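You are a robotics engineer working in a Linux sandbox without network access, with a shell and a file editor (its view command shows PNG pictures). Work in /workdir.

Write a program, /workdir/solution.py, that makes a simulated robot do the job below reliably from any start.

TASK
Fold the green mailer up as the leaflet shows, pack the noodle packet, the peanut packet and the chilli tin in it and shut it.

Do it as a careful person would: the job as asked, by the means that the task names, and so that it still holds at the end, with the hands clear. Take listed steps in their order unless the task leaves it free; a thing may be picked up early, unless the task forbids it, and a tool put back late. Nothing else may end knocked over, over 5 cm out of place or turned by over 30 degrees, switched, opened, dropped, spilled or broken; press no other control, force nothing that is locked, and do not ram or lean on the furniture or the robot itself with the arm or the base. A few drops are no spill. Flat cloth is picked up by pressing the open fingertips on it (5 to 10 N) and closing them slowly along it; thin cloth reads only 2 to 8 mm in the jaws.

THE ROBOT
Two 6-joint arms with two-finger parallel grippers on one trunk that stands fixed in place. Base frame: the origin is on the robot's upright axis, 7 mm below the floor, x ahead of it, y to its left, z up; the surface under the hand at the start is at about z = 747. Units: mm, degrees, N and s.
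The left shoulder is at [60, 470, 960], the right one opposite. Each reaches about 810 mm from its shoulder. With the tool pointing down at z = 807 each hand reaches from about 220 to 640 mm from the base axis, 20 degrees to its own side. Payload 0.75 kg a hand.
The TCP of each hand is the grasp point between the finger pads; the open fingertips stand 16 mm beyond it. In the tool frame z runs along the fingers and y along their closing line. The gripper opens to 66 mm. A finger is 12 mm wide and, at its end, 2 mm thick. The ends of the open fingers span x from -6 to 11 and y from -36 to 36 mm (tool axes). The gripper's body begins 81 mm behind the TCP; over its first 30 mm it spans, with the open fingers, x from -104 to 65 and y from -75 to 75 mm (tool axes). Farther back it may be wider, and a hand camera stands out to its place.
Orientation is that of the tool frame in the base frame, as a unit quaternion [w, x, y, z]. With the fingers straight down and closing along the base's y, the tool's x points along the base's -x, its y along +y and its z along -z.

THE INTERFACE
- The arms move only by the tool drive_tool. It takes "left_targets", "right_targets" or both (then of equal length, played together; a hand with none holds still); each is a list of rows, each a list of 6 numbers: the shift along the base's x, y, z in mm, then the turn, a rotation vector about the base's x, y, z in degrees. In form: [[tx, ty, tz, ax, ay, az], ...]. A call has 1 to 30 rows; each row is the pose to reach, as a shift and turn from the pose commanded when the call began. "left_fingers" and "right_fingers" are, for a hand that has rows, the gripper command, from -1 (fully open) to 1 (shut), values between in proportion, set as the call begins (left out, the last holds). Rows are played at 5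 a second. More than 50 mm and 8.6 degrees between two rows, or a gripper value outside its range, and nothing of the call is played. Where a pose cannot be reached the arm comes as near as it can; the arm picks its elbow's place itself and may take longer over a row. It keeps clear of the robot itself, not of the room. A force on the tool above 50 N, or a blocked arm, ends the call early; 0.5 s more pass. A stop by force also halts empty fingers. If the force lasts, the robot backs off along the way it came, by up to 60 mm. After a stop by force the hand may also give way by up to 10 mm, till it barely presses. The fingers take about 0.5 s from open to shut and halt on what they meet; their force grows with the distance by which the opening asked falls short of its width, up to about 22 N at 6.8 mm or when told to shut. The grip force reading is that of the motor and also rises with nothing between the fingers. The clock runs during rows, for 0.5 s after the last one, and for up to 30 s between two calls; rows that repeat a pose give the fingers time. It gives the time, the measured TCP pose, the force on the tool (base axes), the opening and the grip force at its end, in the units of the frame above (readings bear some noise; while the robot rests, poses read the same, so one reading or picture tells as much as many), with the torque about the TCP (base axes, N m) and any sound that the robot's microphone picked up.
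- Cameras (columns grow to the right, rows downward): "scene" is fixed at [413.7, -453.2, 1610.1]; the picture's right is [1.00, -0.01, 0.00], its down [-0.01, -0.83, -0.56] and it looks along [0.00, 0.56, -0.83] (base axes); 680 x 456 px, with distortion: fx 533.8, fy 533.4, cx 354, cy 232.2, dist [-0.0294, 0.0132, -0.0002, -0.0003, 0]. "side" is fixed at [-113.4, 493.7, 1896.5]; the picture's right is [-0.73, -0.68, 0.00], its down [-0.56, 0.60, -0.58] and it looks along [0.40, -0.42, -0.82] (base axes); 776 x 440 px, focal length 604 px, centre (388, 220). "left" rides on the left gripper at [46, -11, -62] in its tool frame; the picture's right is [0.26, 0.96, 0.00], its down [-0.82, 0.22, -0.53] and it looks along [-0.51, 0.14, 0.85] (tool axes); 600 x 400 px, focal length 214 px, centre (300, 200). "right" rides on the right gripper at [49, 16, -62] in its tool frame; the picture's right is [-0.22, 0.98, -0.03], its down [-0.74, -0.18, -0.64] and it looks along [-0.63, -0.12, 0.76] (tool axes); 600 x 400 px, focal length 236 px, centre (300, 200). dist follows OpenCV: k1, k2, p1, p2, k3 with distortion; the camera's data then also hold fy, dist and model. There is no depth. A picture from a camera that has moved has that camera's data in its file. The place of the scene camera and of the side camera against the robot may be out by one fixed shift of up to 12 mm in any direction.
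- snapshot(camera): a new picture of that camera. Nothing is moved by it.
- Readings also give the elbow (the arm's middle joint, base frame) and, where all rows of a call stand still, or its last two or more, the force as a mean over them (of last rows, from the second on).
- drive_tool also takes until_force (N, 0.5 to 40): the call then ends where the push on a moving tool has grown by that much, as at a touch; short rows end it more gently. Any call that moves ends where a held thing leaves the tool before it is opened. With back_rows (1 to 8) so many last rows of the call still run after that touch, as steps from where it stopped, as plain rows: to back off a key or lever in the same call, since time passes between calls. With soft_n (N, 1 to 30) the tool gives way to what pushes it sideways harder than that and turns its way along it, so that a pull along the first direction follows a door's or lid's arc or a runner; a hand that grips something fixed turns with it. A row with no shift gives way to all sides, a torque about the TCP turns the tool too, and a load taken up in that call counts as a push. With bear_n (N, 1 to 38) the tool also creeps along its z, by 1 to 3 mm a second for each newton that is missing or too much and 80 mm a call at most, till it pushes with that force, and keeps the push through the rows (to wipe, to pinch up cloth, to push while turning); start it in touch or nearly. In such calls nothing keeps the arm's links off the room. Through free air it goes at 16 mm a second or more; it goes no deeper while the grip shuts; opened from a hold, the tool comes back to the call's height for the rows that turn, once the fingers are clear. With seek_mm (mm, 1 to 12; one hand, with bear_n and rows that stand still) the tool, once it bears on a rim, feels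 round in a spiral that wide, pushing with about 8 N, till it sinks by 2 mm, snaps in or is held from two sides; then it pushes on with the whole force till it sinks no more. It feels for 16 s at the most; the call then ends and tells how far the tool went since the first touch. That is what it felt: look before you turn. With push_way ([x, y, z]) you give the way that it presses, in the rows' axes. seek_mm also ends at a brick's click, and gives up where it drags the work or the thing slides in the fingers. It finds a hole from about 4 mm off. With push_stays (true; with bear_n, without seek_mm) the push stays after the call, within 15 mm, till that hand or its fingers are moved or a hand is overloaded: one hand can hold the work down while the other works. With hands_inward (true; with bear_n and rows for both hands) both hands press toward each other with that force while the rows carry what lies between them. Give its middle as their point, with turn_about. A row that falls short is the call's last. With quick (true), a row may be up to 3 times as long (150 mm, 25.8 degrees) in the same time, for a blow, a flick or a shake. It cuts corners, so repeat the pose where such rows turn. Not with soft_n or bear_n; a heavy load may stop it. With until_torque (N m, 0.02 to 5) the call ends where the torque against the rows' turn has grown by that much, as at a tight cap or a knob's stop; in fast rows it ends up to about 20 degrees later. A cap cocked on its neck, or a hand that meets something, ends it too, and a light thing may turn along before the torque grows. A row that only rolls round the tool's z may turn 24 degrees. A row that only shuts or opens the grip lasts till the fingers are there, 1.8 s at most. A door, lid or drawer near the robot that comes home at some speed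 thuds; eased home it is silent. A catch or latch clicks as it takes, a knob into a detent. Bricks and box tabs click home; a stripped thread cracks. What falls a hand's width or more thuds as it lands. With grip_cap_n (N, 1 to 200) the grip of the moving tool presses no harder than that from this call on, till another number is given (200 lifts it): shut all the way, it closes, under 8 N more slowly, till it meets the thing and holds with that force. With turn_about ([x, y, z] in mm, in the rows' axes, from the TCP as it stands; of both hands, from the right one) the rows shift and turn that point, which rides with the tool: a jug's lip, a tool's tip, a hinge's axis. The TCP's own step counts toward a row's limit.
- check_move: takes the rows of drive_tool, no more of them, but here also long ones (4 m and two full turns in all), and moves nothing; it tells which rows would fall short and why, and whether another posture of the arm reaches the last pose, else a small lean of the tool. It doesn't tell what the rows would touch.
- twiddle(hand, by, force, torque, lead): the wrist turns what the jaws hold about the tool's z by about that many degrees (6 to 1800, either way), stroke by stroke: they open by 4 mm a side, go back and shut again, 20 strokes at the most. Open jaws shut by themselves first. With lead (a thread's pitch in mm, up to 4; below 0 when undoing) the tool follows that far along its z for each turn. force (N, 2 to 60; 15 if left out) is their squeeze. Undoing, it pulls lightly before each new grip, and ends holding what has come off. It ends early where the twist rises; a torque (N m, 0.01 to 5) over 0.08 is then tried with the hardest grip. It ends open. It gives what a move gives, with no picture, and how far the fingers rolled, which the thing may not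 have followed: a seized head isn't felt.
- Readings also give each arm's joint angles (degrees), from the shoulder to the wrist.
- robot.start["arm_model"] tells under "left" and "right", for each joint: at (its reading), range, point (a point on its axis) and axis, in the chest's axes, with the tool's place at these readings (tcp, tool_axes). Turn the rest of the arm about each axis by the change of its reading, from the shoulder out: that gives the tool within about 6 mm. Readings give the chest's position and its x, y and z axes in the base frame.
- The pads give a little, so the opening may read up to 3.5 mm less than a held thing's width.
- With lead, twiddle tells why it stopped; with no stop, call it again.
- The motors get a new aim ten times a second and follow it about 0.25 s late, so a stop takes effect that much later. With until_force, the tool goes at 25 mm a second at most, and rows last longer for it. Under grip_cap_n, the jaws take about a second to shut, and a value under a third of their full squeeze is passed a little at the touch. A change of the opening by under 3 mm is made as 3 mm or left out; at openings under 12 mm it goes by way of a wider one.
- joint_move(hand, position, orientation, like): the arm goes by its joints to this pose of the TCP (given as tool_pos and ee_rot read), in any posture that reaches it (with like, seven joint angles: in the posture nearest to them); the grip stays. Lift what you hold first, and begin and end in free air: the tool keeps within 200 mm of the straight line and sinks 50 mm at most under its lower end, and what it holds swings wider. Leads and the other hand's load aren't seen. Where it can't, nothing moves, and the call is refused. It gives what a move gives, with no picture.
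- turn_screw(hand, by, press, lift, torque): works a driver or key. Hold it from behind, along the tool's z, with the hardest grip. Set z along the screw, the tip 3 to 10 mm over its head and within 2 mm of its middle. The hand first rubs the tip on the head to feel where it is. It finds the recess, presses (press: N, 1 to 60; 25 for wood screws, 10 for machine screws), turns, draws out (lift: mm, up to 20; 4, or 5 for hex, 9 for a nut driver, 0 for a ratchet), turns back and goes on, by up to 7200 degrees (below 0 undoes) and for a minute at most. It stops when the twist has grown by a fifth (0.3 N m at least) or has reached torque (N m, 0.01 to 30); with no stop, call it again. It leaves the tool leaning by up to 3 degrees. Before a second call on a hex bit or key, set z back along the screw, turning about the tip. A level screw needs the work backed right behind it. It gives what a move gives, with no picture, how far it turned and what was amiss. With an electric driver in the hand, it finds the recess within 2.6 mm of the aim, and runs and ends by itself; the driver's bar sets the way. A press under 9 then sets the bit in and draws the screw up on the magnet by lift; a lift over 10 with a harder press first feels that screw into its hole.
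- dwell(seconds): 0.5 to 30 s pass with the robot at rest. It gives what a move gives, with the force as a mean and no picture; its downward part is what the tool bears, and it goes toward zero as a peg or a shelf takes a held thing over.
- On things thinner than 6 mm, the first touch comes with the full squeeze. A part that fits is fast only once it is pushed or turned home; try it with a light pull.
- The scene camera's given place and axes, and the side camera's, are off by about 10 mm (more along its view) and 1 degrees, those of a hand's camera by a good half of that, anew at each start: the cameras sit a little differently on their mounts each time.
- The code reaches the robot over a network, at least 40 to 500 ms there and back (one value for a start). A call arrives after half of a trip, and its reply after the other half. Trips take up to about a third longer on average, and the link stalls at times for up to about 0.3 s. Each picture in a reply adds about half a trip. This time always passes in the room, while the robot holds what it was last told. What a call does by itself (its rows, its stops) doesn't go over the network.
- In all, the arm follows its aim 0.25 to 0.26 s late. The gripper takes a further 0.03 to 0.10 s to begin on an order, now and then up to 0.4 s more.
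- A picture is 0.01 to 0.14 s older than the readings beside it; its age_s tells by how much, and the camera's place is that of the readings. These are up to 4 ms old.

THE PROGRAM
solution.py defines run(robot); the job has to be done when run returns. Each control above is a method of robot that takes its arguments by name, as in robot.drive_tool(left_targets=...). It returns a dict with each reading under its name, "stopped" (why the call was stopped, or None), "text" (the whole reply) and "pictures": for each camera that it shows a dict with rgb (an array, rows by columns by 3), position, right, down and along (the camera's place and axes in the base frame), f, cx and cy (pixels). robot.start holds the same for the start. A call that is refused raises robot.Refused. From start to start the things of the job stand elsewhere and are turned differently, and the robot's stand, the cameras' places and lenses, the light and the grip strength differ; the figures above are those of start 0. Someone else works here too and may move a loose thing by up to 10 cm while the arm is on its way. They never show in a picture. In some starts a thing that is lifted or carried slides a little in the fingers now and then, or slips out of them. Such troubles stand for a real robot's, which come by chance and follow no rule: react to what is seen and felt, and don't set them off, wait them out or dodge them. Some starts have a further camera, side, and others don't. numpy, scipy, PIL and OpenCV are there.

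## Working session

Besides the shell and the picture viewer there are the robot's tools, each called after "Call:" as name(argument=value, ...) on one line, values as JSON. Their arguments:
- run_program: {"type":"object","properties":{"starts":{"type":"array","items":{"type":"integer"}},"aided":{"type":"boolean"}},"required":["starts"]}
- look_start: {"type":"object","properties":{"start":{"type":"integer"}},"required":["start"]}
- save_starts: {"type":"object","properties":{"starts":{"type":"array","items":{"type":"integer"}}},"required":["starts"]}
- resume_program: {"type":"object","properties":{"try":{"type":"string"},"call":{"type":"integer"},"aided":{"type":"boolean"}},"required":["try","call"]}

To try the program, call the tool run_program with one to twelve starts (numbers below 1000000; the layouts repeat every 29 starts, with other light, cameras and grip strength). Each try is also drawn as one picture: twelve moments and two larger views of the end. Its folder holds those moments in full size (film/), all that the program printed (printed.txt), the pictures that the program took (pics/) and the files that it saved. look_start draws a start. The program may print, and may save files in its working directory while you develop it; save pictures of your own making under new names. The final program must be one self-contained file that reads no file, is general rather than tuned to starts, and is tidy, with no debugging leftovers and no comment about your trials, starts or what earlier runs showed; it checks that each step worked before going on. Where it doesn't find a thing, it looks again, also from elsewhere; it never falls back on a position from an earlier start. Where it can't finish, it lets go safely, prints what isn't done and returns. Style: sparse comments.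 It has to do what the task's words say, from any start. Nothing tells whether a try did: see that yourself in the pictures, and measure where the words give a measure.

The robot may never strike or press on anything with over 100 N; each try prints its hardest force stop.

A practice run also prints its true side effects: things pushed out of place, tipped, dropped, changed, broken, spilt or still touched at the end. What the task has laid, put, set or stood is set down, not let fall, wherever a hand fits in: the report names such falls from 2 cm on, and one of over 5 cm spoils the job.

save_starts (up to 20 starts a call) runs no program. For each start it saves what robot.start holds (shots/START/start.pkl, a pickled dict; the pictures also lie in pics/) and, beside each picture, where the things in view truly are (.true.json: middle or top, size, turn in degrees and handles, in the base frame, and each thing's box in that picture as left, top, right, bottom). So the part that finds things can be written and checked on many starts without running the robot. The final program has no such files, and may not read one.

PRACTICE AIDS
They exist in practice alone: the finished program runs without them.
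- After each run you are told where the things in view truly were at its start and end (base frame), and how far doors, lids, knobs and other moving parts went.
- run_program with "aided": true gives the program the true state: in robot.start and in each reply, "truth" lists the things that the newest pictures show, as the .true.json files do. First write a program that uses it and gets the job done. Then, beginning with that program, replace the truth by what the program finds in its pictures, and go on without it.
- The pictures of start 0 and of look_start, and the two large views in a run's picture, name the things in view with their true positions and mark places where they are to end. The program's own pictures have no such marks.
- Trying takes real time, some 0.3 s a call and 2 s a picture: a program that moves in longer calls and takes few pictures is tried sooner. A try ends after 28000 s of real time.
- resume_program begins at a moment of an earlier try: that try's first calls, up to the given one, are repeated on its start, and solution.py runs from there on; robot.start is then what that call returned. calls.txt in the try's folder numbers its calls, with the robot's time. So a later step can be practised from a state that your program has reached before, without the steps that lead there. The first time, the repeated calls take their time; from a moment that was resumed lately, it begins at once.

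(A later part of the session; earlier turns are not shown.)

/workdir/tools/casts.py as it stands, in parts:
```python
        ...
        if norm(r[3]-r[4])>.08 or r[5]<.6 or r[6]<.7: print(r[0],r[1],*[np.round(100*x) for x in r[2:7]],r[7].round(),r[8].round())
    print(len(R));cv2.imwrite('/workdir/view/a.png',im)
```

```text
truly, at the start (base frame, mm): green mailer middle [435.0, -279.0, 747.0], turned -98.0 degrees; noodle packet middle [402.0, 5.0, 764.0], turned -175.0 degrees; green mailer inside top [439.0, -279.0, 749.0], turned -98.0 degrees; peanut packet middle [404.0, 108.0, 763.0], turned -27.0 degrees; chilli tin middle [361.0, 186.0, 763.0], turned -172.0 degrees; small goods board middle [375.0, 113.0, 750.0], turned 5.0 degrees; green mailer front wall middle [348.0, -266.0, 747.0], turned to 0.0 degrees (shut 90.0, open 0.0); green mailer left front ear middle [366.0, -152.0, 747.0], turned to -0.0 degrees (shut 90.0, open 0.0); green mailer left inner wall middle [463.0, -86.0, 747.0], turned to 0.0 degrees (shut 90.0, open 0.0); green mailer left outer wall middle [453.0, -155.0, 747.0], turned to -0.0 degrees (shut 90.0, open 0.0); green mailer right front ear middle [333.0, -380.0, 747.0], turned to -0.0 degrees (shut 90.0, open 0.0); green mailer left wall top middle [458.0, -120.0, 747.0], turned to 0.0 degrees (shut 90.0, open 0.0); green mailer right outer wall middle [417.0, -402.0, 747.0], turned to -0.0 degrees (shut 90.0, open 0.0); green mailer back wall middle [522.0, -291.0, 747.0], turned to -0.0 degrees (shut 90.0, open 0.0); green mailer left back ear middle [537.0, -177.0, 747.0], turned to 0.0 degrees (shut 90.0, open 0.0); green mailer right wall top middle [412.0, -437.0, 747.0], turned to 0.0 degrees (shut 90.0, open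 0.0)
truly, at the end (base frame, mm): green mailer middle [411.0, -133.0, 747.0], turned -93.0 degrees; noodle packet middle [416.0, -134.0, 777.0], turned 87.0 degrees; green mailer inside top [415.0, -134.0, 749.0], turned -93.0 degrees; peanut packet middle [420.0, -107.0, 758.0], turned -2.0 degrees; chilli tin middle [416.0, -176.0, 758.0], turned 169.0 degrees; green mailer right wall top middle [407.0, -223.0, 811.0], turned to 82.0 degrees (shut 90.0, open 0.0); green mailer right outer wall middle [407.0, -227.0, 779.0], turned to 89.6 degrees (shut 90.0, open 0.0); green mailer right inner wall middle [407.0, -220.0, 780.0], turned to 97.3 degrees (shut 90.0, open 0.0); green mailer right lid wing middle [408.0, -213.0, 785.0], turned to 94.5 degrees (shut 90.0, open 0.0); green mailer lid middle [412.0, -133.0, 808.0], turned to 91.4 degrees (shut 90.0, open 0.0); green mailer front wall middle [355.0, -130.0, 779.0], turned to 89.4 degrees (shut 90.0, open 0.0); green mailer tuck flap middle [358.0, -131.0, 778.0], turned to 88.2 degrees (shut 90.0, open 0.0); green mailer back wall middle [467.0, -136.0, 779.0], turned to 91.0 degrees (shut 90.0, open 0.0); small goods board middle [375.0, 113.0, 750.0], turned 5.0 degrees; napkin middle [620.0, 264.0, 761.0], its own corners [[650.0, 308.0, 764.0], [715.0, 185.0, 755.0], [568.0, 204.0, 747.0], [523.0, 347.0, 746.0]], 25% lying open; green mailer left wall top middle [416.0, -43.0, 810.0], turned to 93.5 degrees (shut 90.0, open 0.0)
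truly, parts that move: green mailer front wall turns from 90 (shut) to 0 (open) degrees: 0 at the start, 0 to 158.2 on the way, 89.4 at the end; green mailer left front ear turns from 90 (shut) to 0 (open) degrees: -0 at the start, -64.2 to 172 on the way, 89.5 at the end; green mailer left inner wall turns from 90 (shut) to 0 (open) degrees: 0 at the start, 0 to 112.6 on the way, 85.9 at the end; green mailer left outer wall turns from 90 (shut) to 0 (open) degrees: -0 at the start, -0.2 to 90.5 on the way, 89.6 at the end; green mailer right front ear turns from 90 (shut) to 0 (open) degrees: -0 at the start, -64.2 to 172 on the way, 89.5 at the end; green mailer left wall top turns from 90 (shut) to 0 (open) degrees: 0 at the start, 0 to 99.4 on the way, 93.5 at the end; green mailer right outer wall turns from 90 (shut) to 0 (open) degrees: -0 at the start, -0.9 to 90.5 on the way, 89.6 at the end; green mailer back wall turns from 90 (shut) to 0 (open) degrees: -0 at the start, -0.3 to 91.2 on the way, 91 at the end
folding the right back ear: stopped in row 4 (left hand): the force on the tool passed its limit at 50 N (the readings are from after the stop); the commanded pose is now the measured one

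start 183: the program ran to its end; ended at 1015 s after 628 calls; force stops 0; side effects: none; picture: runs/178_start183/film.png
truly, at the start (base frame, mm): green mailer middle [350.0, -169.0, 741.0], turned -113.0 degrees; noodle packet middle [324.0, 170.0, 757.0], turned 108.0 degrees; green mailer inside top [354.0, -170.0, 743.0], turned -113.0 degrees; peanut packet middle [416.0, 168.0, 756.0], turned -6.0 degrees; chilli tin middle [494.0, 170.0, 756.0], turned 104.0 degrees; green mailer back wall middle [431.0, -203.0, 741.0], turned to -0.0 degrees (shut 90.0, open 0.0); green mailer left outer wall middle [398.0, -54.0, 741.0], turned to -0.0 degrees (shut 90.0, open 0.0); green mailer left back ear middle [474.0, -96.0, 741.0], turned to 0.0 degrees (shut 90.0, open 0.0); green mailer front wall middle [269.0, -135.0, 741.0], turned to 0.0 degrees (shut 90.0, open 0.0); green mailer left wall top middle [412.0, -21.0, 741.0], turned to 0.0 degrees (shut 90.0, open 0.0); green mailer left front ear middle [315.0, -29.0, 741.0], turned to -0.0 degrees (shut 90.0, open 0.0); green mailer left inner wall middle [425.0, 10.0, 741.0], turned to 0.0 degrees (shut 90.0, open 0.0); green mailer lid middle [511.0, -236.0, 741.0], turned to -0.0 degrees (shut 90.0, open 0.0); green mailer left lid wing middle [552.0, -139.0, 741.0], turned to 0.0 degrees (shut 90.0, open 0.0); green mailer right outer wall middle [302.0, -284.0, 741.0], turned to -0.0 degrees (shut 90.0, open 0.0); green mailer right back ear middle [385.0, -308.0, 741.0], turned to 0.0 degrees (shut 90.0, open 0.0)
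truly, at the end (base frame, mm): green mailer middle [364.0, -69.0, 741.0], turned -97.0 degrees; noodle packet middle [373.0, -72.0, 769.0], turned 85.0 degrees; peanut packet middle [375.0, -43.0, 751.0], turned -8.0 degrees; napkin middle [513.0, 381.0, 756.0], its own corners [[542.0, 425.0, 758.0], [610.0, 304.0, 749.0], [462.0, 320.0, 740.0], [414.0, 461.0, 740.0]], 25% lying open; green mailer right wall top middle [352.0, -158.0, 804.0], turned to 89.0 degrees (shut 90.0, open 0.0); green mailer right outer wall middle [352.0, -161.0, 773.0], turned to 89.6 degrees (shut 90.0, open 0.0); green mailer right inner wall middle [353.0, -154.0, 773.0], turned to 90.4 degrees (shut 90.0, open 0.0); green mailer right lid wing middle [355.0, -148.0, 779.0], turned to 94.9 degrees (shut 90.0, open 0.0); small goods board middle [416.0, 184.0, 743.0], turned -88.0 degrees; green mailer lid middle [365.0, -69.0, 802.0], turned to 91.4 degrees (shut 90.0, open 0.0); green mailer back wall middle [420.0, -76.0, 773.0], turned to 91.0 degrees (shut 90.0, open 0.0); green mailer tuck flap middle [311.0, -62.0, 772.0], turned to 88.2 degrees (shut 90.0, open 0.0); green mailer front wall middle [308.0, -61.0, 772.0], turned to 89.3 degrees (shut 90.0, open 0.0)
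truly, parts that move: green mailer back wall turns from 90 (shut) to 0 (open) degrees: -0 at the start, -0.1 to 91.2 on the way, 91 at the end; green mailer left outer wall turns from 90 (shut) to 0 (open) degrees: -0 at the start, -0.1 to 90.4 on the way, 89.6 at the end; green mailer left back ear turns from 90 (shut) to 0 (open) degrees: 0 at the start, -23 to 172 on the way, 89.5 at the end; green mailer front wall turns from 90 (shut) to 0 (open) degrees: 0 at the start, 0 to 154.3 on the way, 89.3 at the end; green mailer left wall top turns from 90 (shut) to 0 (open) degrees: 0 at the start, 0 to 96.9 on the way, 91.3 at the end; green mailer left front ear turns from 90 (shut) to 0 (open) degrees: -0 at the start, -48.4 to 172 on the way, 89.5 at the end; green mailer left inner wall turns from 90 (shut) to 0 (open) degrees: 0 at the start, 0 to 111.9 on the way, 88 at the end; green mailer lid turns from 90 (shut) to 0 (open) degrees: -0 at the start, -21.7 to 91.4 on the way, 91.4 at the end
packing the chilli tin: the fingers lost their hold

start 184: the program ran to its end; ended at 1028 s after 577 calls; force stops 0; side effects: none; picture: runs/178_start184/film.png
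truly, at the start (base frame, mm): green mailer middle [339.0, -109.0, 738.0], turned -100.0 degrees; noodle packet middle [369.0, 195.0, 753.0], turned 108.0 degrees; green mailer inside top [342.0, -109.0, 740.0], turned -100.0 degrees; peanut packet middle [457.0, 209.0, 753.0], turned -47.0 degrees; chilli tin middle [541.0, 237.0, 753.0], turned 171.0 degrees; green mailer back wall middle [425.0, -124.0, 738.0], turned to -0.0 degrees (shut 90.0, open 0.0); green mailer front wall middle [252.0, -93.0, 738.0], turned to 0.0 degrees (shut 90.0, open 0.0); green mailer left outer wall middle [361.0, 14.0, 738.0], turned to -0.0 degrees (shut 90.0, open 0.0); green mailer right outer wall middle [317.0, -232.0, 738.0], turned to -0.0 degrees (shut 90.0, open 0.0); green mailer left back ear middle [444.0, -11.0, 738.0], turned to 0.0 degrees (shut 90.0, open 0.0); green mailer left front ear middle [273.0, 20.0, 738.0], turned to -0.0 degrees (shut 90.0, open 0.0); green mailer right back ear middle [404.0, -237.0, 738.0], turned to 0.0 degrees (shut 90.0, open 0.0); green mailer right front ear middle [233.0, -207.0, 738.0], turned to -0.0 degrees (shut 90.0, open 0.0); green mailer left wall top middle [367.0, 49.0, 738.0], turned to 0.0 degrees (shut 90.0, open 0.0); green mailer right wall top middle [310.0, -266.0, 738.0], turned to 0.0 degrees (shut 90.0, open 0.0); green mailer left inner wall middle [373.0, 82.0, 738.0], turned to 0.0 degrees (shut 90.0, open 0.0)
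truly, at the end (base frame, mm): green mailer middle [372.0, -54.0, 738.0], turned -97.0 degrees; noodle packet middle [376.0, -61.0, 765.0], turned 82.0 degrees; green mailer inside top [376.0, -54.0, 740.0], turned -97.0 degrees; peanut packet middle [382.0, -28.0, 748.0], turned 173.0 degrees; chilli tin middle [371.0, -92.0, 748.0], turned 145.0 degrees; napkin middle [571.0, 391.0, 753.0], its own corners [[602.0, 433.0, 755.0], [663.0, 309.0, 746.0], [516.0, 333.0, 737.0], [477.0, 477.0, 737.0]], 25% lying open; green mailer right wall top middle [361.0, -143.0, 801.0], turned to 90.8 degrees (shut 90.0, open 0.0); small goods board middle [443.0, 211.0, 741.0], turned -89.0 degrees; green mailer right outer wall middle [360.0, -147.0, 770.0], turned to 89.6 degrees (shut 90.0, open 0.0); green mailer right inner wall middle [361.0, -140.0, 770.0], turned to 88.6 degrees (shut 90.0, open 0.0); green mailer right lid wing middle [363.0, -133.0, 776.0], turned to 95.2 degrees (shut 90.0, open 0.0); green mailer lid middle [372.0, -54.0, 799.0], turned to 91.4 degrees (shut 90.0, open 0.0); green mailer back wall middle [427.0, -61.0, 770.0], turned to 91.0 degrees (shut 90.0, open 0.0); green mailer tuck flap middle [318.0, -47.0, 769.0], turned to 88.2 degrees (shut 90.0, open 0.0); green mailer front wall middle [315.0, -47.0, 769.0], turned to 89.3 degrees (shut 90.0, open 0.0); green mailer left wall top middle [383.0, 36.0, 801.0], turned to 86.2 degrees (shut 90.0, open 0.0)
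truly, parts that move: green mailer back wall turns from 90 (shut) to 0 (open) degrees: -0 at the start, -0.1 to 91.2 on the way, 91 at the end; green mailer front wall turns from 90 (shut) to 0 (open) degrees: 0 at the start, 0 to 152.6 on the way, 89.3 at the end; green mailer left outer wall turns from 90 (shut) to 0 (open) degrees: -0 at the start, -0.1 to 90.5 on the way, 89.6 at the end; green mailer right outer wall turns from 90 (shut) to 0 (open) degrees: -0 at the start, -0.8 to 90.4 on the way, 89.6 at the end; green mailer left back ear turns from 90 (shut) to 0 (open) degrees: 0 at the start, -19.4 to 172 on the way, 89.5 at the end; green mailer left front ear turns from 90 (shut) to 0 (open) degrees: -0 at the start, -41.9 to 172 on the way, 89.6 at the end; green mailer right back ear turns from 90 (shut) to 0 (open) degrees: 0 at the start, -19.4 to 172 on the way, 89.5 at the end; green mailer right front ear turns from 90 (shut) to 0 (open) degrees: -0 at the start, -41.4 to 172 on the way, 89.5 at the end

start 185: the program ran to its end; ended at 1012 s after 600 calls; force stops 0; side effects: none; picture: runs/178_start185/film.png
truly, at the start (base frame, mm): green mailer middle [362.0, -112.0, 746.0], turned -68.0 degrees; noodle packet middle [475.0, 185.0, 763.0], turned 144.0 degrees; green mailer inside top [366.0, -111.0, 748.0], turned -68.0 degrees; peanut packet middle [579.0, 177.0, 763.0], turned -82.0 degrees; chilli tin middle [665.0, 195.0, 761.0], turned -152.0 degrees; green mailer front wall middle [281.0, -145.0, 746.0], turned to 0.0 degrees (shut 90.0, open 0.0); green mailer back wall middle [444.0, -78.0, 746.0], turned to -0.0 degrees (shut 90.0, open 0.0); green mailer left outer wall middle [314.0, 4.0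, 746.0], turned to -0.0 degrees (shut 90.0, open 0.0); green mailer left front ear middle [238.0, -39.0, 746.0], turned to -0.0 degrees (shut 90.0, open 0.0); green mailer right outer wall middle [410.0, -228.0, 746.0], turned to -0.0 degrees (shut 90.0, open 0.0); green mailer right front ear middle [326.0, -251.0, 746.0], turned to -0.0 degrees (shut 90.0, open 0.0); green mailer left back ear middle [398.0, 27.0, 746.0], turned to 0.0 degrees (shut 90.0, open 0.0); green mailer left wall top middle [301.0, 36.0, 746.0], turned to 0.0 degrees (shut 90.0, open 0.0); green mailer right back ear middle [486.0, -185.0, 746.0], turned to 0.0 degrees (shut 90.0, open 0.0); green mailer right wall top middle [423.0, -260.0, 746.0], turned to 0.0 degrees (shut 90.0, open 0.0); green mailer left inner wall middle [288.0, 67.0, 746.0], turned to 0.0 degrees (shut 90.0, open 0.0)
truly, at the end (base frame, mm): green mailer middle [372.0, -56.0, 746.0], turned -99.0 degrees; noodle packet middle [377.0, -59.0, 776.0], turned 82.0 degrees; green mailer inside top [376.0, -57.0, 748.0], turned -99.0 degrees; peanut packet middle [379.0, -32.0, 757.0], turned -9.0 degrees; chilli tin middle [371.0, -96.0, 756.0], turned -161.0 degrees; napkin middle [585.0, 362.0, 761.0], its own corners [[618.0, 403.0, 764.0], [673.0, 276.0, 754.0], [527.0, 307.0, 746.0], [494.0, 452.0, 746.0]], 25% lying open; green mailer right wall top middle [358.0, -145.0, 810.0], turned to 82.2 degrees (shut 90.0, open 0.0); green mailer right outer wall middle [358.0, -149.0, 778.0], turned to 89.6 degrees (shut 90.0, open 0.0); green mailer right inner wall middle [359.0, -142.0, 779.0], turned to 97.1 degrees (shut 90.0, open 0.0); green mailer right lid wing middle [361.0, -135.0, 784.0], turned to 95.2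 degrees (shut 90.0, open 0.0); small goods board middle [559.0, 196.0, 749.0], turned -89.0 degrees; green mailer lid middle [372.0, -56.0, 807.0], turned to 91.5 degrees (shut 90.0, open 0.0); green mailer back wall middle [427.0, -65.0, 778.0], turned to 90.9 degrees (shut 90.0, open 0.0); green mailer tuck flap middle [319.0, -48.0, 777.0], turned to 88.1 degrees (shut 90.0, open 0.0); green mailer front wall middle [316.0, -48.0, 778.0], turned to 89.4 degrees (shut 90.0, open 0.0); green mailer left wall top middle [385.0, 33.0, 810.0], turned to 88.1 degrees (shut 90.0, open 0.0)
truly, parts that move: green mailer front wall turns from 90 (shut) to 0 (open) degrees: 0 at the start, 0 to 155.8 on the way, 89.4 at the end; green mailer back wall turns from 90 (shut) to 0 (open) degrees: -0 at the start, -0 to 91.2 on the way, 90.9 at the end; green mailer left outer wall turns from 90 (shut) to 0 (open) degrees: -0 at the start, -0.1 to 90.5 on the way, 89.6 at the end; green mailer left front ear turns from 90 (shut) to 0 (open) degrees: -0 at the start, -54.6 to 172 on the way, 89.5 at the end; green mailer right outer wall turns from 90 (shut) to 0 (open) degrees: -0 at the start, -0 to 90.4 on the way, 89.6 at the end; green mailer right front ear turns from 90 (shut) to 0 (open) degrees: -0 at the start, -54.6 to 172 on the way, 89.5 at the end; green mailer left back ear turns from 90 (shut) to 0 (open) degrees: 0 at the start, -27.1 to 172 on the way, 89.5 at the end; green mailer left wall top turns from 90 (shut) to 0 (open) degrees: 0 at the start, 0 to 98.9 on the way, 88.1 at the end
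```

View /workdir/runs/178_start183/film.png

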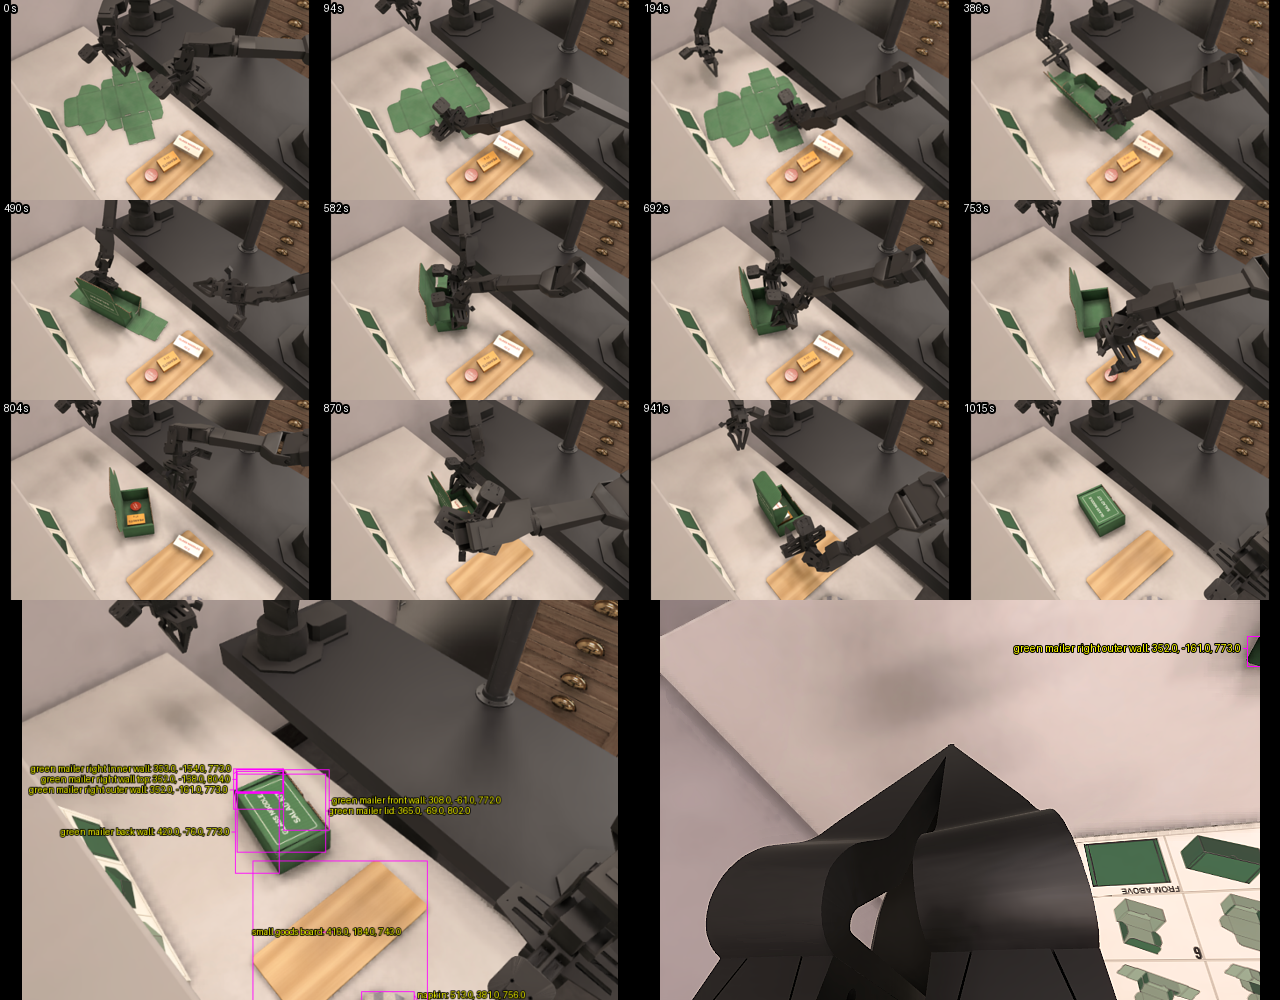

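```bash
cd /workdir; ls runs/178_start183 runs/178_start183/film; ls runs/178_start183/pics | tail -5; for d in runs/178_*; do echo $d $(grep -o -i "click" $d/calls.txt | wc -l) $(grep -i -c "thud" $d/calls.txt); done; tail -3 runs/178_start183/calls.txt | cut -c1-300
```

```text
runs/178_start183:
calls.txt
film
film.png
pics
printed.txt
solution.py

runs/178_start183/film:
00_0s.png
01_94s.png
02_194s.png
03_386s.png
04_490s.png
05_582s.png
06_692s.png
07_753s.png
08_804s.png
09_870s.png
10_941s.png
11_1015s.png
650_scene.png
651_side.json
651_side.png
652_right.json
652_right.png
runs/178_start174 0 0
runs/178_start175 0 0
runs/178_start176 0 0
runs/178_start177 0 0
runs/178_start178 0 0
runs/178_start179 0 0
runs/178_start180 0 0
runs/178_start181 0 0
runs/178_start182 0 0
runs/178_start183 0 0
runs/178_start184 0 0
runs/178_start185 0 0
626 1010.4 s drive_tool
627 1013.1 s joint_move
628 1014.7 s joint_move
```

```bash
cd /workdir; cat > tools/ends.py <<'E'
"""tools/ends.py RUN: for each start the last film frame, and the left camera's last picture that has most red+orange inside green"""
import sys,glob,cv2,numpy as np
rows=[]
for d in sorted(glob.glob(f'/workdir/runs/{sys.argv[1]}_*')):
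    end=cv2.imread(sorted(glob.glob(d+'/film/*.png'))[-1])
    pics=sorted(glob.glob(d+'/pics/*.png'))
    im=cv2.resize(end,(400,270));cv2.putText(im,d.split('start')[-1],(4,20),0,.7,(0,0,255),2);rows.append(im)
while len(rows)%4:rows.append(rows[0]*0)
cv2.imwrite('/workdir/view/a.png',np.vstack([np.hstack(rows[i:i+4]) for i in range(0,len(rows),4)]))
E
python3 tools/ends.py 178; ls runs/178_start176/pics/*.png | wc -l;  ls runs/178_start176/pics/*.png | tail -70 | xargs -n1 basename | tr '\n' ' '
```

```text
192
395_side.png 400_scene.png 401_side.png 409_scene.png 410_side.png 411_right.png 419_scene.png 420_side.png 436_scene.png 437_side.png 447_scene.png 448_side.png 451_scene.png 452_side.png 459_left.png 460_scene.png 461_side.png 462_left.png 463_right.png 466_left.png 473_scene.png 474_side.png 475_right.png 483_left.png 484_scene.png 485_side.png 486_left.png 487_right.png 489_left.png 497_scene.png 498_side.png 499_right.png 507_left.png 508_scene.png 509_side.png 510_left.png 511_right.png 513_left.png 521_scene.png 522_side.png 523_right.png 533_scene.png 534_side.png 535_left.png 540_scene.png 541_side.png 542_left.png 550_scene.png 551_side.png 552_left.png 562_scene.png 563_side.png 572_scene.png 573_side.png 574_right.png 582_scene.png 583_side.png 584_right.png 588_scene.png 589_side.png 590_right.png 596_scene.png 597_side.png 598_right.png 601_scene.png 602_side.png 603_right.png 621_scene.png 622_side.png 623_right.png 
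```

View /workdir/view/a.png

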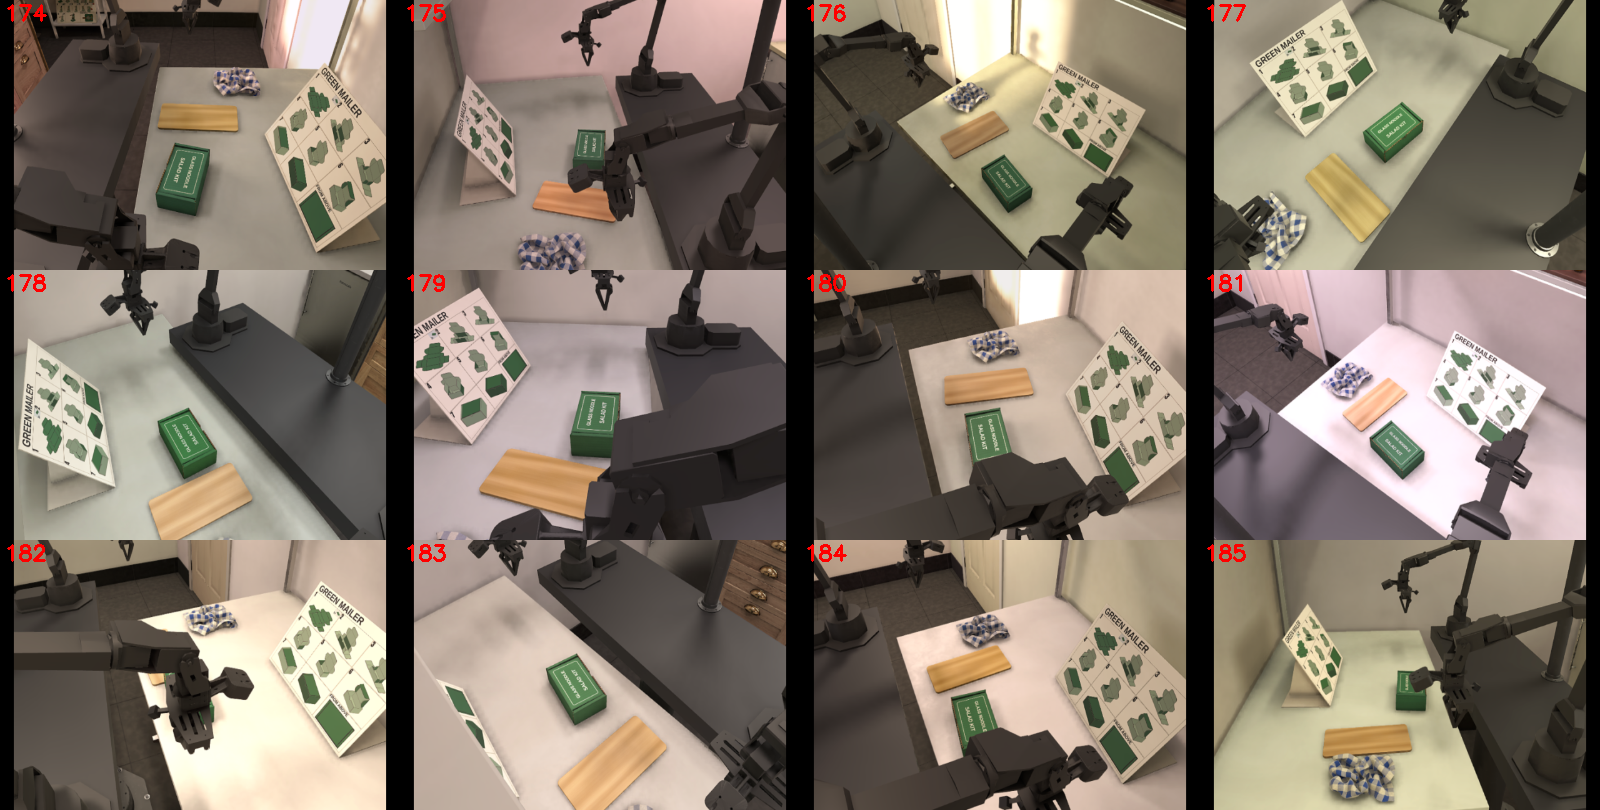

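```bash
cd /workdir; cat > tools/inside.py <<'E'
"""tools/inside.py RUN: the scene picture of the look before the last pick"""
import sys,glob,cv2,numpy as np,re
rows=[]
for d in sorted(glob.glob(f'/workdir/runs/{sys.argv[1]}_*')):
    if sys.argv[2:] and d.split('start')[-1] not in sys.argv[2:]:continue
    pics=sorted(glob.glob(d+'/pics/*.png'),key=lambda p:int(p.split('/')[-1].split('_')[0]));s=''.join(p.split('_')[-1][1] for p in pics)
    m=list(re.finditer('ci?ei?ec',s))
    k=m[-1].start()
    out=[]
    for p in pics[k:k+3]:
        im=cv2.imread(p);h=cv2.cvtColor(im,cv2.COLOR_BGR2HSV);g=((h[...,0]>40)&(h[...,0]<85)&(h[...,1]>70)).astype(np.uint8)
        red=(((h[...,0]<7)|(h[...,0]>172))&(h[...,1]>140)).astype(np.float32)
        sc=cv2.blur(g.astype(np.float32),(70,70))*(cv2.blur(red,(40,40))+.002);y,x=np.unravel_index(sc.argmax(),sc.shape)
        out.append((sc.max(),cv2.resize(cv2.getRectSubPix(im,(170,170),(float(x),float(y))),(230,230))))
    im=max(out,key=lambda k:k[0])[1];cv2.putText(im,d.split('start')[-1],(4,20),0,.7,(255,0,0),2);rows.append(im)
while len(rows)%6:rows.append(rows[0]*0)
cv2.imwrite('/workdir/view/a.png',np.vstack([np.hstack(rows[i:i+6]) for i in range(0,len(rows),6)]))
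E
python3 tools/inside.py 178
```

```text
Traceback (most recent call last):
  File "/workdir/tools/inside.py", line 8, in <module>
    k=m[-1].start()
      ~^^^^
IndexError: list index out of range
```

View /workdir/view/a.png

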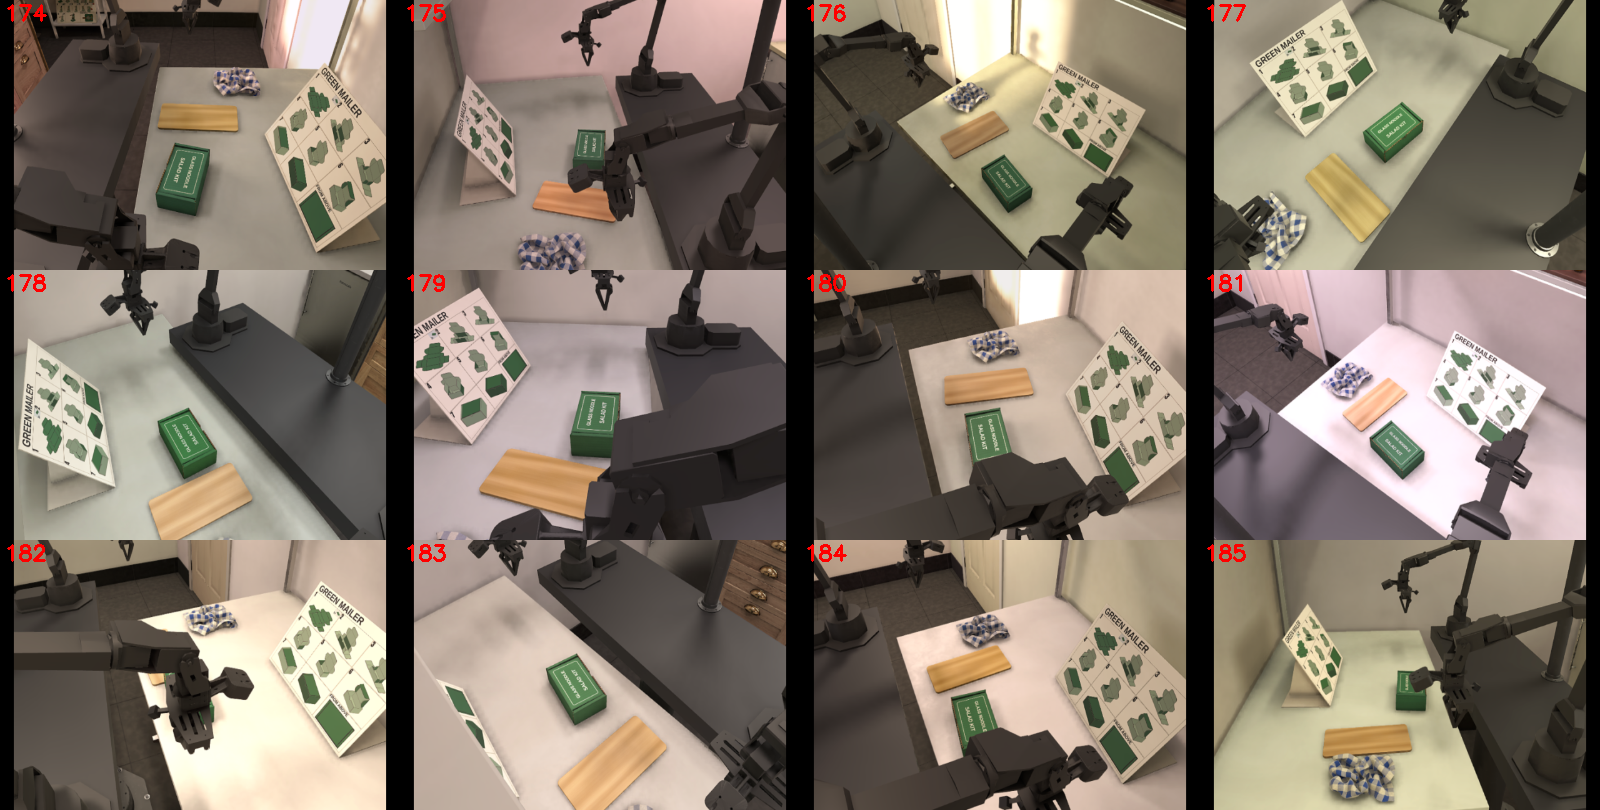

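```bash
cd /workdir; sed -i "s/p.split('_')\[-1\]\[1\]/p.split('_')[-1][2]/; s/'ci?ei?ec'/'ed?f?g?fe'/; s/pics\[k:k+3\]/pics[k:k+2]/" tools/inside.py; python3 tools/inside.py 178 176 177 180 181 182 178 && echo ok
```

```text
ok
```

View /workdir/view/a.png

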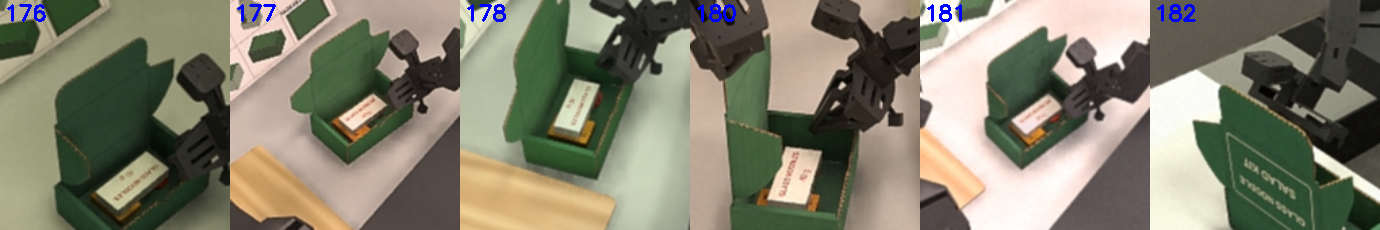

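```bash
cd /workdir; sed -i "s/'ed?f?g?fe'/'ed?fgfe'/" tools/inside.py; python3 tools/inside.py 178 176 177 180 181 182 178 && echo ok; cat src/1_arms.py
```

```text
ok
"""Folds the green mailer, packs the three goods in it and shuts it.

Units are mm, degrees and N. The mailer's frame has its origin in the middle of the base panel,
u toward the lid and v to the left. A hand's pose is that of its shut fingertips.
"""
import re
from collections import namedtuple
from contextlib import suppress
from itertools import product

import cv2
import numpy as np
from scipy.signal import fftconvolve
from scipy.spatial import cKDTree
from scipy.spatial.distance import cdist
from scipy.spatial.transform import Rotation

X, Y, Z = np.eye(3)
U, V = X, Y
SIGN = {"left": 1, "right": -1}
OTHER = {"left": "right", "right": "left"}
Pose = namedtuple("Pose", "p R push", defaults=(np.zeros(6),))


class Stuck(Exception):
    """A step cannot go on."""


def sin(deg):
    return np.sin(np.radians(deg))


def cos(deg):
    return np.cos(np.radians(deg))


def atan2(y, x):
    return np.degrees(np.arctan2(y, x))


def norm(v):
    return np.linalg.norm(v, axis=-1)


def unit(v):
    return v / (norm(v)[..., None] + 1e-12)


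def rot(axis, deg):
    x, y, z = axis
    K = np.array([[0, -z, y], [z, 0, -x], [-y, x, 0]], float)
    a = np.radians(deg)[..., None, None]
    return np.eye(3) + np.sin(a) * K + (1 - np.cos(a)) * (K @ K)


def turned(R, v):
    return (R @ np.asarray(v)[..., None])[..., 0]


def expm(deg):
    return rot(unit(deg), norm(deg))


def logm(R):
    return Rotation.from_matrix(R).as_rotvec(degrees=True)


def ori(azimuth, tilt, roll):
    """Fingers tilted from straight down toward an azimuth; at roll 0 they close on a level line."""
    return rot(Z, azimuth) @ rot(Y, -tilt) @ rot(Z, roll) @ np.diag([-1.0, 1, -1])


def touch(point, R, finger=0, force=(0, 0, 0)):
    """The pose in which the fingertip that is `finger` mm along the closing line pushes on a point."""
    lever = R[:, 1] * finger
    return Pose(np.asarray(point, float) - lever, R, np.r_[force, np.cross(lever, force)])


def between(a, b, step, turn):
    w = logm(b.R @ a.R.T)
    n = int(max(1, np.ceil(norm(b.p - a.p) / step), np.ceil(norm(w) / turn)))
    return [Pose(a.p + (b.p - a.p) * k, expm(w * k) @ a.R, a.push + (b.push - a.push) * k)
            for k in np.arange(1, n + 1) / n]


# ---------------------------------------------------------------- arms

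JOINTS = [0, 1, 3, 4, 5, 6]
TIP = np.array([3.5, 0.0, 15.5])
STIFFNESS = np.radians([70e3, 175e3, 240e3, 60e3, 135e3, 14e3])
FRICTION = np.array([0.26, 0.66, 0.42, 0.2, 0.15, 0.35])
SAG = np.array([[0, 3.6, 0, 0, 0, 0], [0, 1.45, 1.8, 0, 0, 0], [0, 0.9, 0.9, 2.6, 1.9, 0], [0, 0, 0, 0, 0, -1.8]])

# Balls (x, y, z, radius) about the TCP that cover a finger and the rest of the hand.
FINGER = np.array([(3.5, 1, 11, 5), (3.5, 2, 1, 8), (-2, 5, -12, 9), (9, 5, -12, 9), (-6, 10, -28, 12),
                   (13, 10, -28, 12), (-9, 15, -46, 16), (16, 15, -46, 16), (-7, 20, -65, 18), (14, 20, -65, 18)])
PALM = np.array([(x, y, -88, 19) for x in (-9, 22) for y in range(-60, 61, 30)]
                + [(-92, 0, -108, 24), (-92, 0, -130, 24), (-70, 0, -108, 24), (-50, 0, -128, 26)]
                + [(0, 0, z, 38) for z in (-130, -165, -200)])


class Chain:
    """The kinematics of one arm; every method takes arrays of postures or poses too."""

    def __init__(self, start, side):
        model = start["arm_model"][side]
        origin = np.array(start["chest position"])
        self.at = np.array(model["at"])[JOINTS]
        self.low, self.high = np.array(model["range"])[JOINTS].T
        self.points = np.array(model["point"])[JOINTS] + origin
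        self.axes = unit(np.array(model["axis"])[JOINTS])
        self.tcp = np.array(model["tcp"]) + origin
        self.R = Rotation.from_matrix(np.array(model["tool_axes"]).T).as_matrix()
        tcp, self.level, points, axes = self.fk(np.array([0, 0, 90.0, 0, 0, 0]))
        self.shoulder = points[1]
        self.upper, self.fore = points[2] - points[1], points[4] - points[2]
        self.length = norm(self.upper) + norm(self.fore)
        self.hand = (tcp - points[4]) @ self.level
        self.signs = np.sign(axes[range(6), [2, 1, 1, 0, 1, 0]])

    def fk(self, q):
        """The TCP's place and axes, and a point on each joint's axis and its direction."""
        R, t = np.broadcast_to(np.eye(3), q.shape[:-1] + (3, 3)), np.zeros(3)
        points, axes = [], []
        for j, (point, axis) in enumerate(zip(self.points, self.axes)):
            points.append(R @ point + t)
            axes.append(R @ axis)
            R = R @ rot(axis, q[..., j] - self.at[j])
            t = points[-1] - R @ point
        return R @ self.tcp + t, R @ self.R, np.stack(points, -2), np.stack(axes, -2)

    def steps(self, a, b):
        """How many rows it takes from one posture to another."""
        ends = [Pose(*self.fk(q)[:2]) for q in (a, b)]
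        return max(len(between(*ends, 45, 8)), int(abs(b[3] - a[3]) / 7) + 1)

    def ik(self, p, R):
        """Both postures of the wrist, along the first axis."""
        w = p - R @ self.hand - self.shoulder
        a, b, c = norm(self.upper), norm(self.fore), norm(w)
        yaw, rise = atan2(w[..., 1], w[..., 0]), np.arcsin(w[..., 2] / c)
        upper = rise + np.arccos(np.clip((a * a + c * c - b * b) / (2 * a * c), -1, 1))
        fore = rise - np.arccos(np.clip((b * b + c * c - a * a) / (2 * b * c), -1, 1))
        lift = atan2(self.upper[2], self.upper[0]) - np.degrees(upper)
        pitch = atan2(self.fore[2], self.fore[0]) - np.degrees(fore)
        M = np.swapaxes(rot(Z, yaw) @ rot(Y, pitch), -1, -2) @ R @ self.level.T
        bend = np.degrees(np.arccos(np.clip(M[..., 0, 0], -1, 1)))
        return self.signs * np.array([
            np.stack([yaw, lift, 90 + pitch - lift, atan2(s * M[..., 1, 0], -s * M[..., 2, 0]), s * bend,
                      atan2(s * M[..., 0, 1], s * M[..., 0, 2])], -1) for s in (1, -1)])


class Arm:
    """One arm with its joint offsets, sag, friction and give."""

    def __init__(self, start, side):
        self.side = side
        self.chain = Chain(start, side)
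        self.offset = np.zeros(6)
        self.carried = np.zeros((0, 4))
        self.overloads = 0
        self.read(start)
        self.rest()
        p, R = self.chain.fk(self.q)[:2]
        self.lens = (np.array(start["pictures"][side]["position"]) - p) @ R

    def read(self, reply):
        rounded = np.array(reply[self.side + "_joint angles"])[JOINTS]
        p, _, points, axes = self.chain.fk(rounded)
        J = np.radians(np.cross(axes, p - points)).T
        self.q = rounded + J.T @ np.linalg.solve(J @ J.T + np.eye(3), reply[self.side + "_tool_pos"] - p)
        self.width, self.felt = reply[self.side + "_width"], norm(reply[self.side + "_contact_force"])

    def note(self, state):
        self.q_aim, self.q_cmd, self.lead, self.push = state

    def rest(self):
        self.note((self.q, self.q - self.sag(self.q), np.zeros(6), np.zeros(6)))

    def pinches(self):
        return 0.5 < self.width < 25

    def wrist(self):
        return int(self.q[4] * self.chain.signs[4] < 0)

    def sag(self, q):
        p, R, points, axes = self.chain.fk(q)
        links = [points[2] - points[1], points[4] - points[2], p - points[4], 100 * R[:, 0]]
        return np.sum(np.cross(links, -1e-3 * Z) @ axes.T * SAG, 0)

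    def give(self, q, push):
        p, R, points, axes = self.chain.fk(q)
        return (np.cross(axes, p + R @ TIP - points) @ push[:3] + axes @ push[3:]) / STIFFNESS

    def digs(self, q, way):
        """Whether the drag on a fingertip that slides along the table wedges it against the table."""
        p, R, points, axes = self.chain.fk(q)
        lever = np.cross(axes, p + R @ TIP - points)
        return lever[:, 2] / STIFFNESS @ lever @ (way - 0.02 * Z) > 0

    def load(self):
        """The force with which the hand pushes, from how far its joints trail their aims."""
        p, R, points, axes = self.chain.fk(self.q)
        lever = np.cross(axes, p + R @ TIP - points) / (STIFFNESS * FRICTION)[:, None]
        trail = self.q_aim + self.give(self.q_aim, self.push) - self.q
        return np.linalg.lstsq(lever, trail / FRICTION, rcond=None)[0]

    def tip_at(self, q):
        p, R = self.chain.fk(q + self.offset)[:2]
        return Pose(p + R @ TIP, R)

    def pose(self):
        return self.tip_at(self.q)

    def aim(self):
        return self.tip_at(self.q_aim)._replace(push=self.push)

    def postures(self, p, R):
        return self.chain.ik(p - R @ TIP, R) - self.offset

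    def ease(self, p, R):
        """For each posture of the wrist, the joint path through the poses and its room to the joints' limits."""
        q = np.unwrap(self.postures(p, R), period=360, axis=-2)
        room = np.minimum(q - self.chain.low, self.chain.high - q).min(-2)
        rolls = np.maximum(room[..., [3, 5]].min(-1), (12 - 1.5 * np.abs(q[..., 4]).min(-1)).clip(-10))
        reach = self.chain.length - norm(p - R @ (TIP + self.chain.hand) - self.chain.shoulder).max(-1)
        return q, np.minimum(np.minimum(rolls, reach / 2), room[..., [0, 1, 2, 4]].min(-1))

    def solve(self, pose, near, may_roll=True):
        """The posture for a pose; at gimbal lock or a joint's limit the hand's direction gives way a little."""
        limits = self.chain.low + 1.5, self.chain.high - 1.5
        q, stiff, rest = near.clip(*limits), np.full(6, 0.05), near
        for _ in range(6):
            p, R, points, axes = self.chain.fk(q + self.offset)
            tip, inside = p + R @ TIP, q.clip(*limits)
            stiff, rest = np.where(q == inside, stiff, 30), np.where(q == inside, rest, inside)
            J = np.vstack([np.radians(np.cross(axes, tip - points)).T, axes.T, np.diag(stiff)])
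            error = np.r_[pose.p - tip, logm(pose.R @ R.T), stiff * (rest - q)]
            q = q + np.linalg.lstsq(J, error, rcond=None)[0].clip(-15, 15)
        if norm(error[:6]) > 7 and abs(q[4]) < 10 and may_roll:
            return self.solve(pose, min(self.postures(pose.p, pose.R), key=lambda exact: norm(exact - near)), False)
        if norm(error[:6]) > 9:
            raise Stuck(f"the {self.side} hand does not reach {np.round(pose.p)}")
        return q

    def follow(self, poses):
        """The joint path through the poses that goes on from the present posture."""
        path = [(self.q_aim, self.push)]
        for pose in poses:
            path.append((self.solve(pose, path[-1][0]), pose.push))
        return path[1:]

    def commands(self, path):
        """Motor aims that lead each joint by its friction and hold it up against its sag."""
        out, lead = [], self.lead
        at = self.q_aim + self.give(self.q_aim, self.push) if self.push.any() else self.q
        for q, push in path:
            free = q + self.give(q, push)
            moves = np.abs(free - at) > 0.04
            lead, at = np.where(moves, np.sign(free - at), lead), np.where(moves, free, at)
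            out.append((q, (free - self.sag(q) + lead * FRICTION).clip(self.chain.low + 0.3, self.chain.high - 0.3), lead, push))
        return out

    def balls(self, q, width=None):
        """Middles and radii of balls that cover the fingers, the hand, its load and the arm."""
        p, R, points, _ = self.chain.fk(q + self.offset)
        finger = FINGER + [0, (self.width if width is None else width) / 2, 0, 0]
        hand = np.vstack([finger, finger * [1, -1, 1, 1], PALM, [*self.lens - 8 * Z, 25], self.carried])
        shares = np.linspace(0, 0.84, 6)[:, None]
        links = [points[..., [a], :] * (1 - shares) + points[..., [b], :] * shares for a, b in ((2, 4), (2, 1))]
        middles = [p[..., None, :] + hand[:, :3] @ np.swapaxes(R, -1, -2), links[0], links[1][..., 1:4, :]]
        return np.concatenate(middles, -2), np.r_[hand[:, 3], np.full(9, 48.0)]


class Body:
    """Drives both arms along joint paths."""

    def __init__(self, robot):
        self.robot = robot
        self.arms = {side: Arm(robot.start, side) for side in SIGN}
        self.clicks = 0

    def take(self, reply):
        self.clicks += str(reply.get("heard")).count("click")
        for arm in self.arms.values():
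            arm.read(reply)
        return reply

    def swing(self, side, q, push=np.zeros(6)):
        """Goes to a posture on a straight line in joint space."""
        arm = self.arms[side]
        state = arm.commands([(q, push)])[0]
        p, R = arm.chain.fk(state[1])[:2]
        try:
            reply = self.take(self.robot.joint_move(
                hand=side, position=p.tolist(), like=np.insert(state[1], 2, 0).tolist(),
                orientation=np.roll(Rotation.from_matrix(R).as_quat(), 1).tolist()))
        except self.robot.Refused:
            return self.play({side: [(k, push) for k in np.linspace(arm.q_aim, q, int(norm(q - arm.q_aim) / 4) + 2)]})
        if reply["stopped"]:
            for arm in self.arms.values():
                arm.rest()
            raise Stuck(f"the {side} arm met something")
        arm.note(state)

    def rows(self, paths):
        """For each row and hand the state that it leads to, in steps that the robot's solver can follow."""
        count = max(map(len, paths.values()))
        plans = {s: self.arms[s].commands(path + path[-1:] * (count - len(path))) for s, path in paths.items()}
        rows, last = [], {s: self.arms[s].q_cmd for s in plans}
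        for i in range(count):
            goals = {s: plan[i][1] for s, plan in plans.items()}
            parts = max(self.arms[s].chain.steps(last[s], goals[s]) for s in plans)
            for k in np.arange(1, parts + 1) / parts:
                rows.append({s: (plan[i][0], last[s] + k * (goals[s] - last[s]), *plan[i][2:]) for s, plan in plans.items()})
            last = goals
        return rows

    def drive(self, rows, **args):
        """Plays rows in one call; tells how many were played and what ended it early."""
        for s in rows[0]:
            p, R = self.arms[s].chain.fk(np.array([self.arms[s].q_cmd] + [row[s][1] for row in rows]))[:2]
            args[s + "_targets"] = np.c_[p[1:] - p[0], logm(R[1:] @ R[0].T)].tolist()
        try:
            reply = self.take(self.robot.drive_tool(**args))
        except self.robot.Refused as refusal:
            raise Stuck(refusal) from None
        stopped = reply["stopped"] or "".join(reply[key] for key in reply if "out of reach" in key)
        played = int(re.findall(r"\d+|$", stopped)[0] or 1) if stopped else len(rows)
        for s, state in rows[:played][-1].items():
            self.arms[s].note(state)
        for s in self.arms if reply["stopped"] else rows[0] if stopped else ():
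            self.arms[s].rest()
            self.arms[s].overloads += f"{s} hand): the force" in stopped
        return played, stopped

    def play(self, paths, widths=None, cap=None):
        """Plays joint paths, a row a point; the jaws go to `widths` with at most the force `cap`."""
        rows, halts = self.rows(paths), 0
        still = {s: [(arm.q_aim, arm.push)] for s, arm in self.arms.items()}
        args = {s + "_fingers": float(np.clip(1 - w / 33, -1, 1)) for s, w in (widths or {}).items()}
        if args:
            args["grip_cap_n"] = cap or 200
        while rows:
            played, stopped = self.drive(rows[:30], **args)
            last, rows, args, halts = rows[-1:], rows[played:], {}, halts + bool(stopped)
            if halts > 3 or stopped and not re.search("left the tool|from this posture", stopped):
                raise Stuck(stopped)
            if stopped:
                rows = self.rows({**still, **{s: [row[s][::3] for row in rows or last] for s in last[0]}})
```

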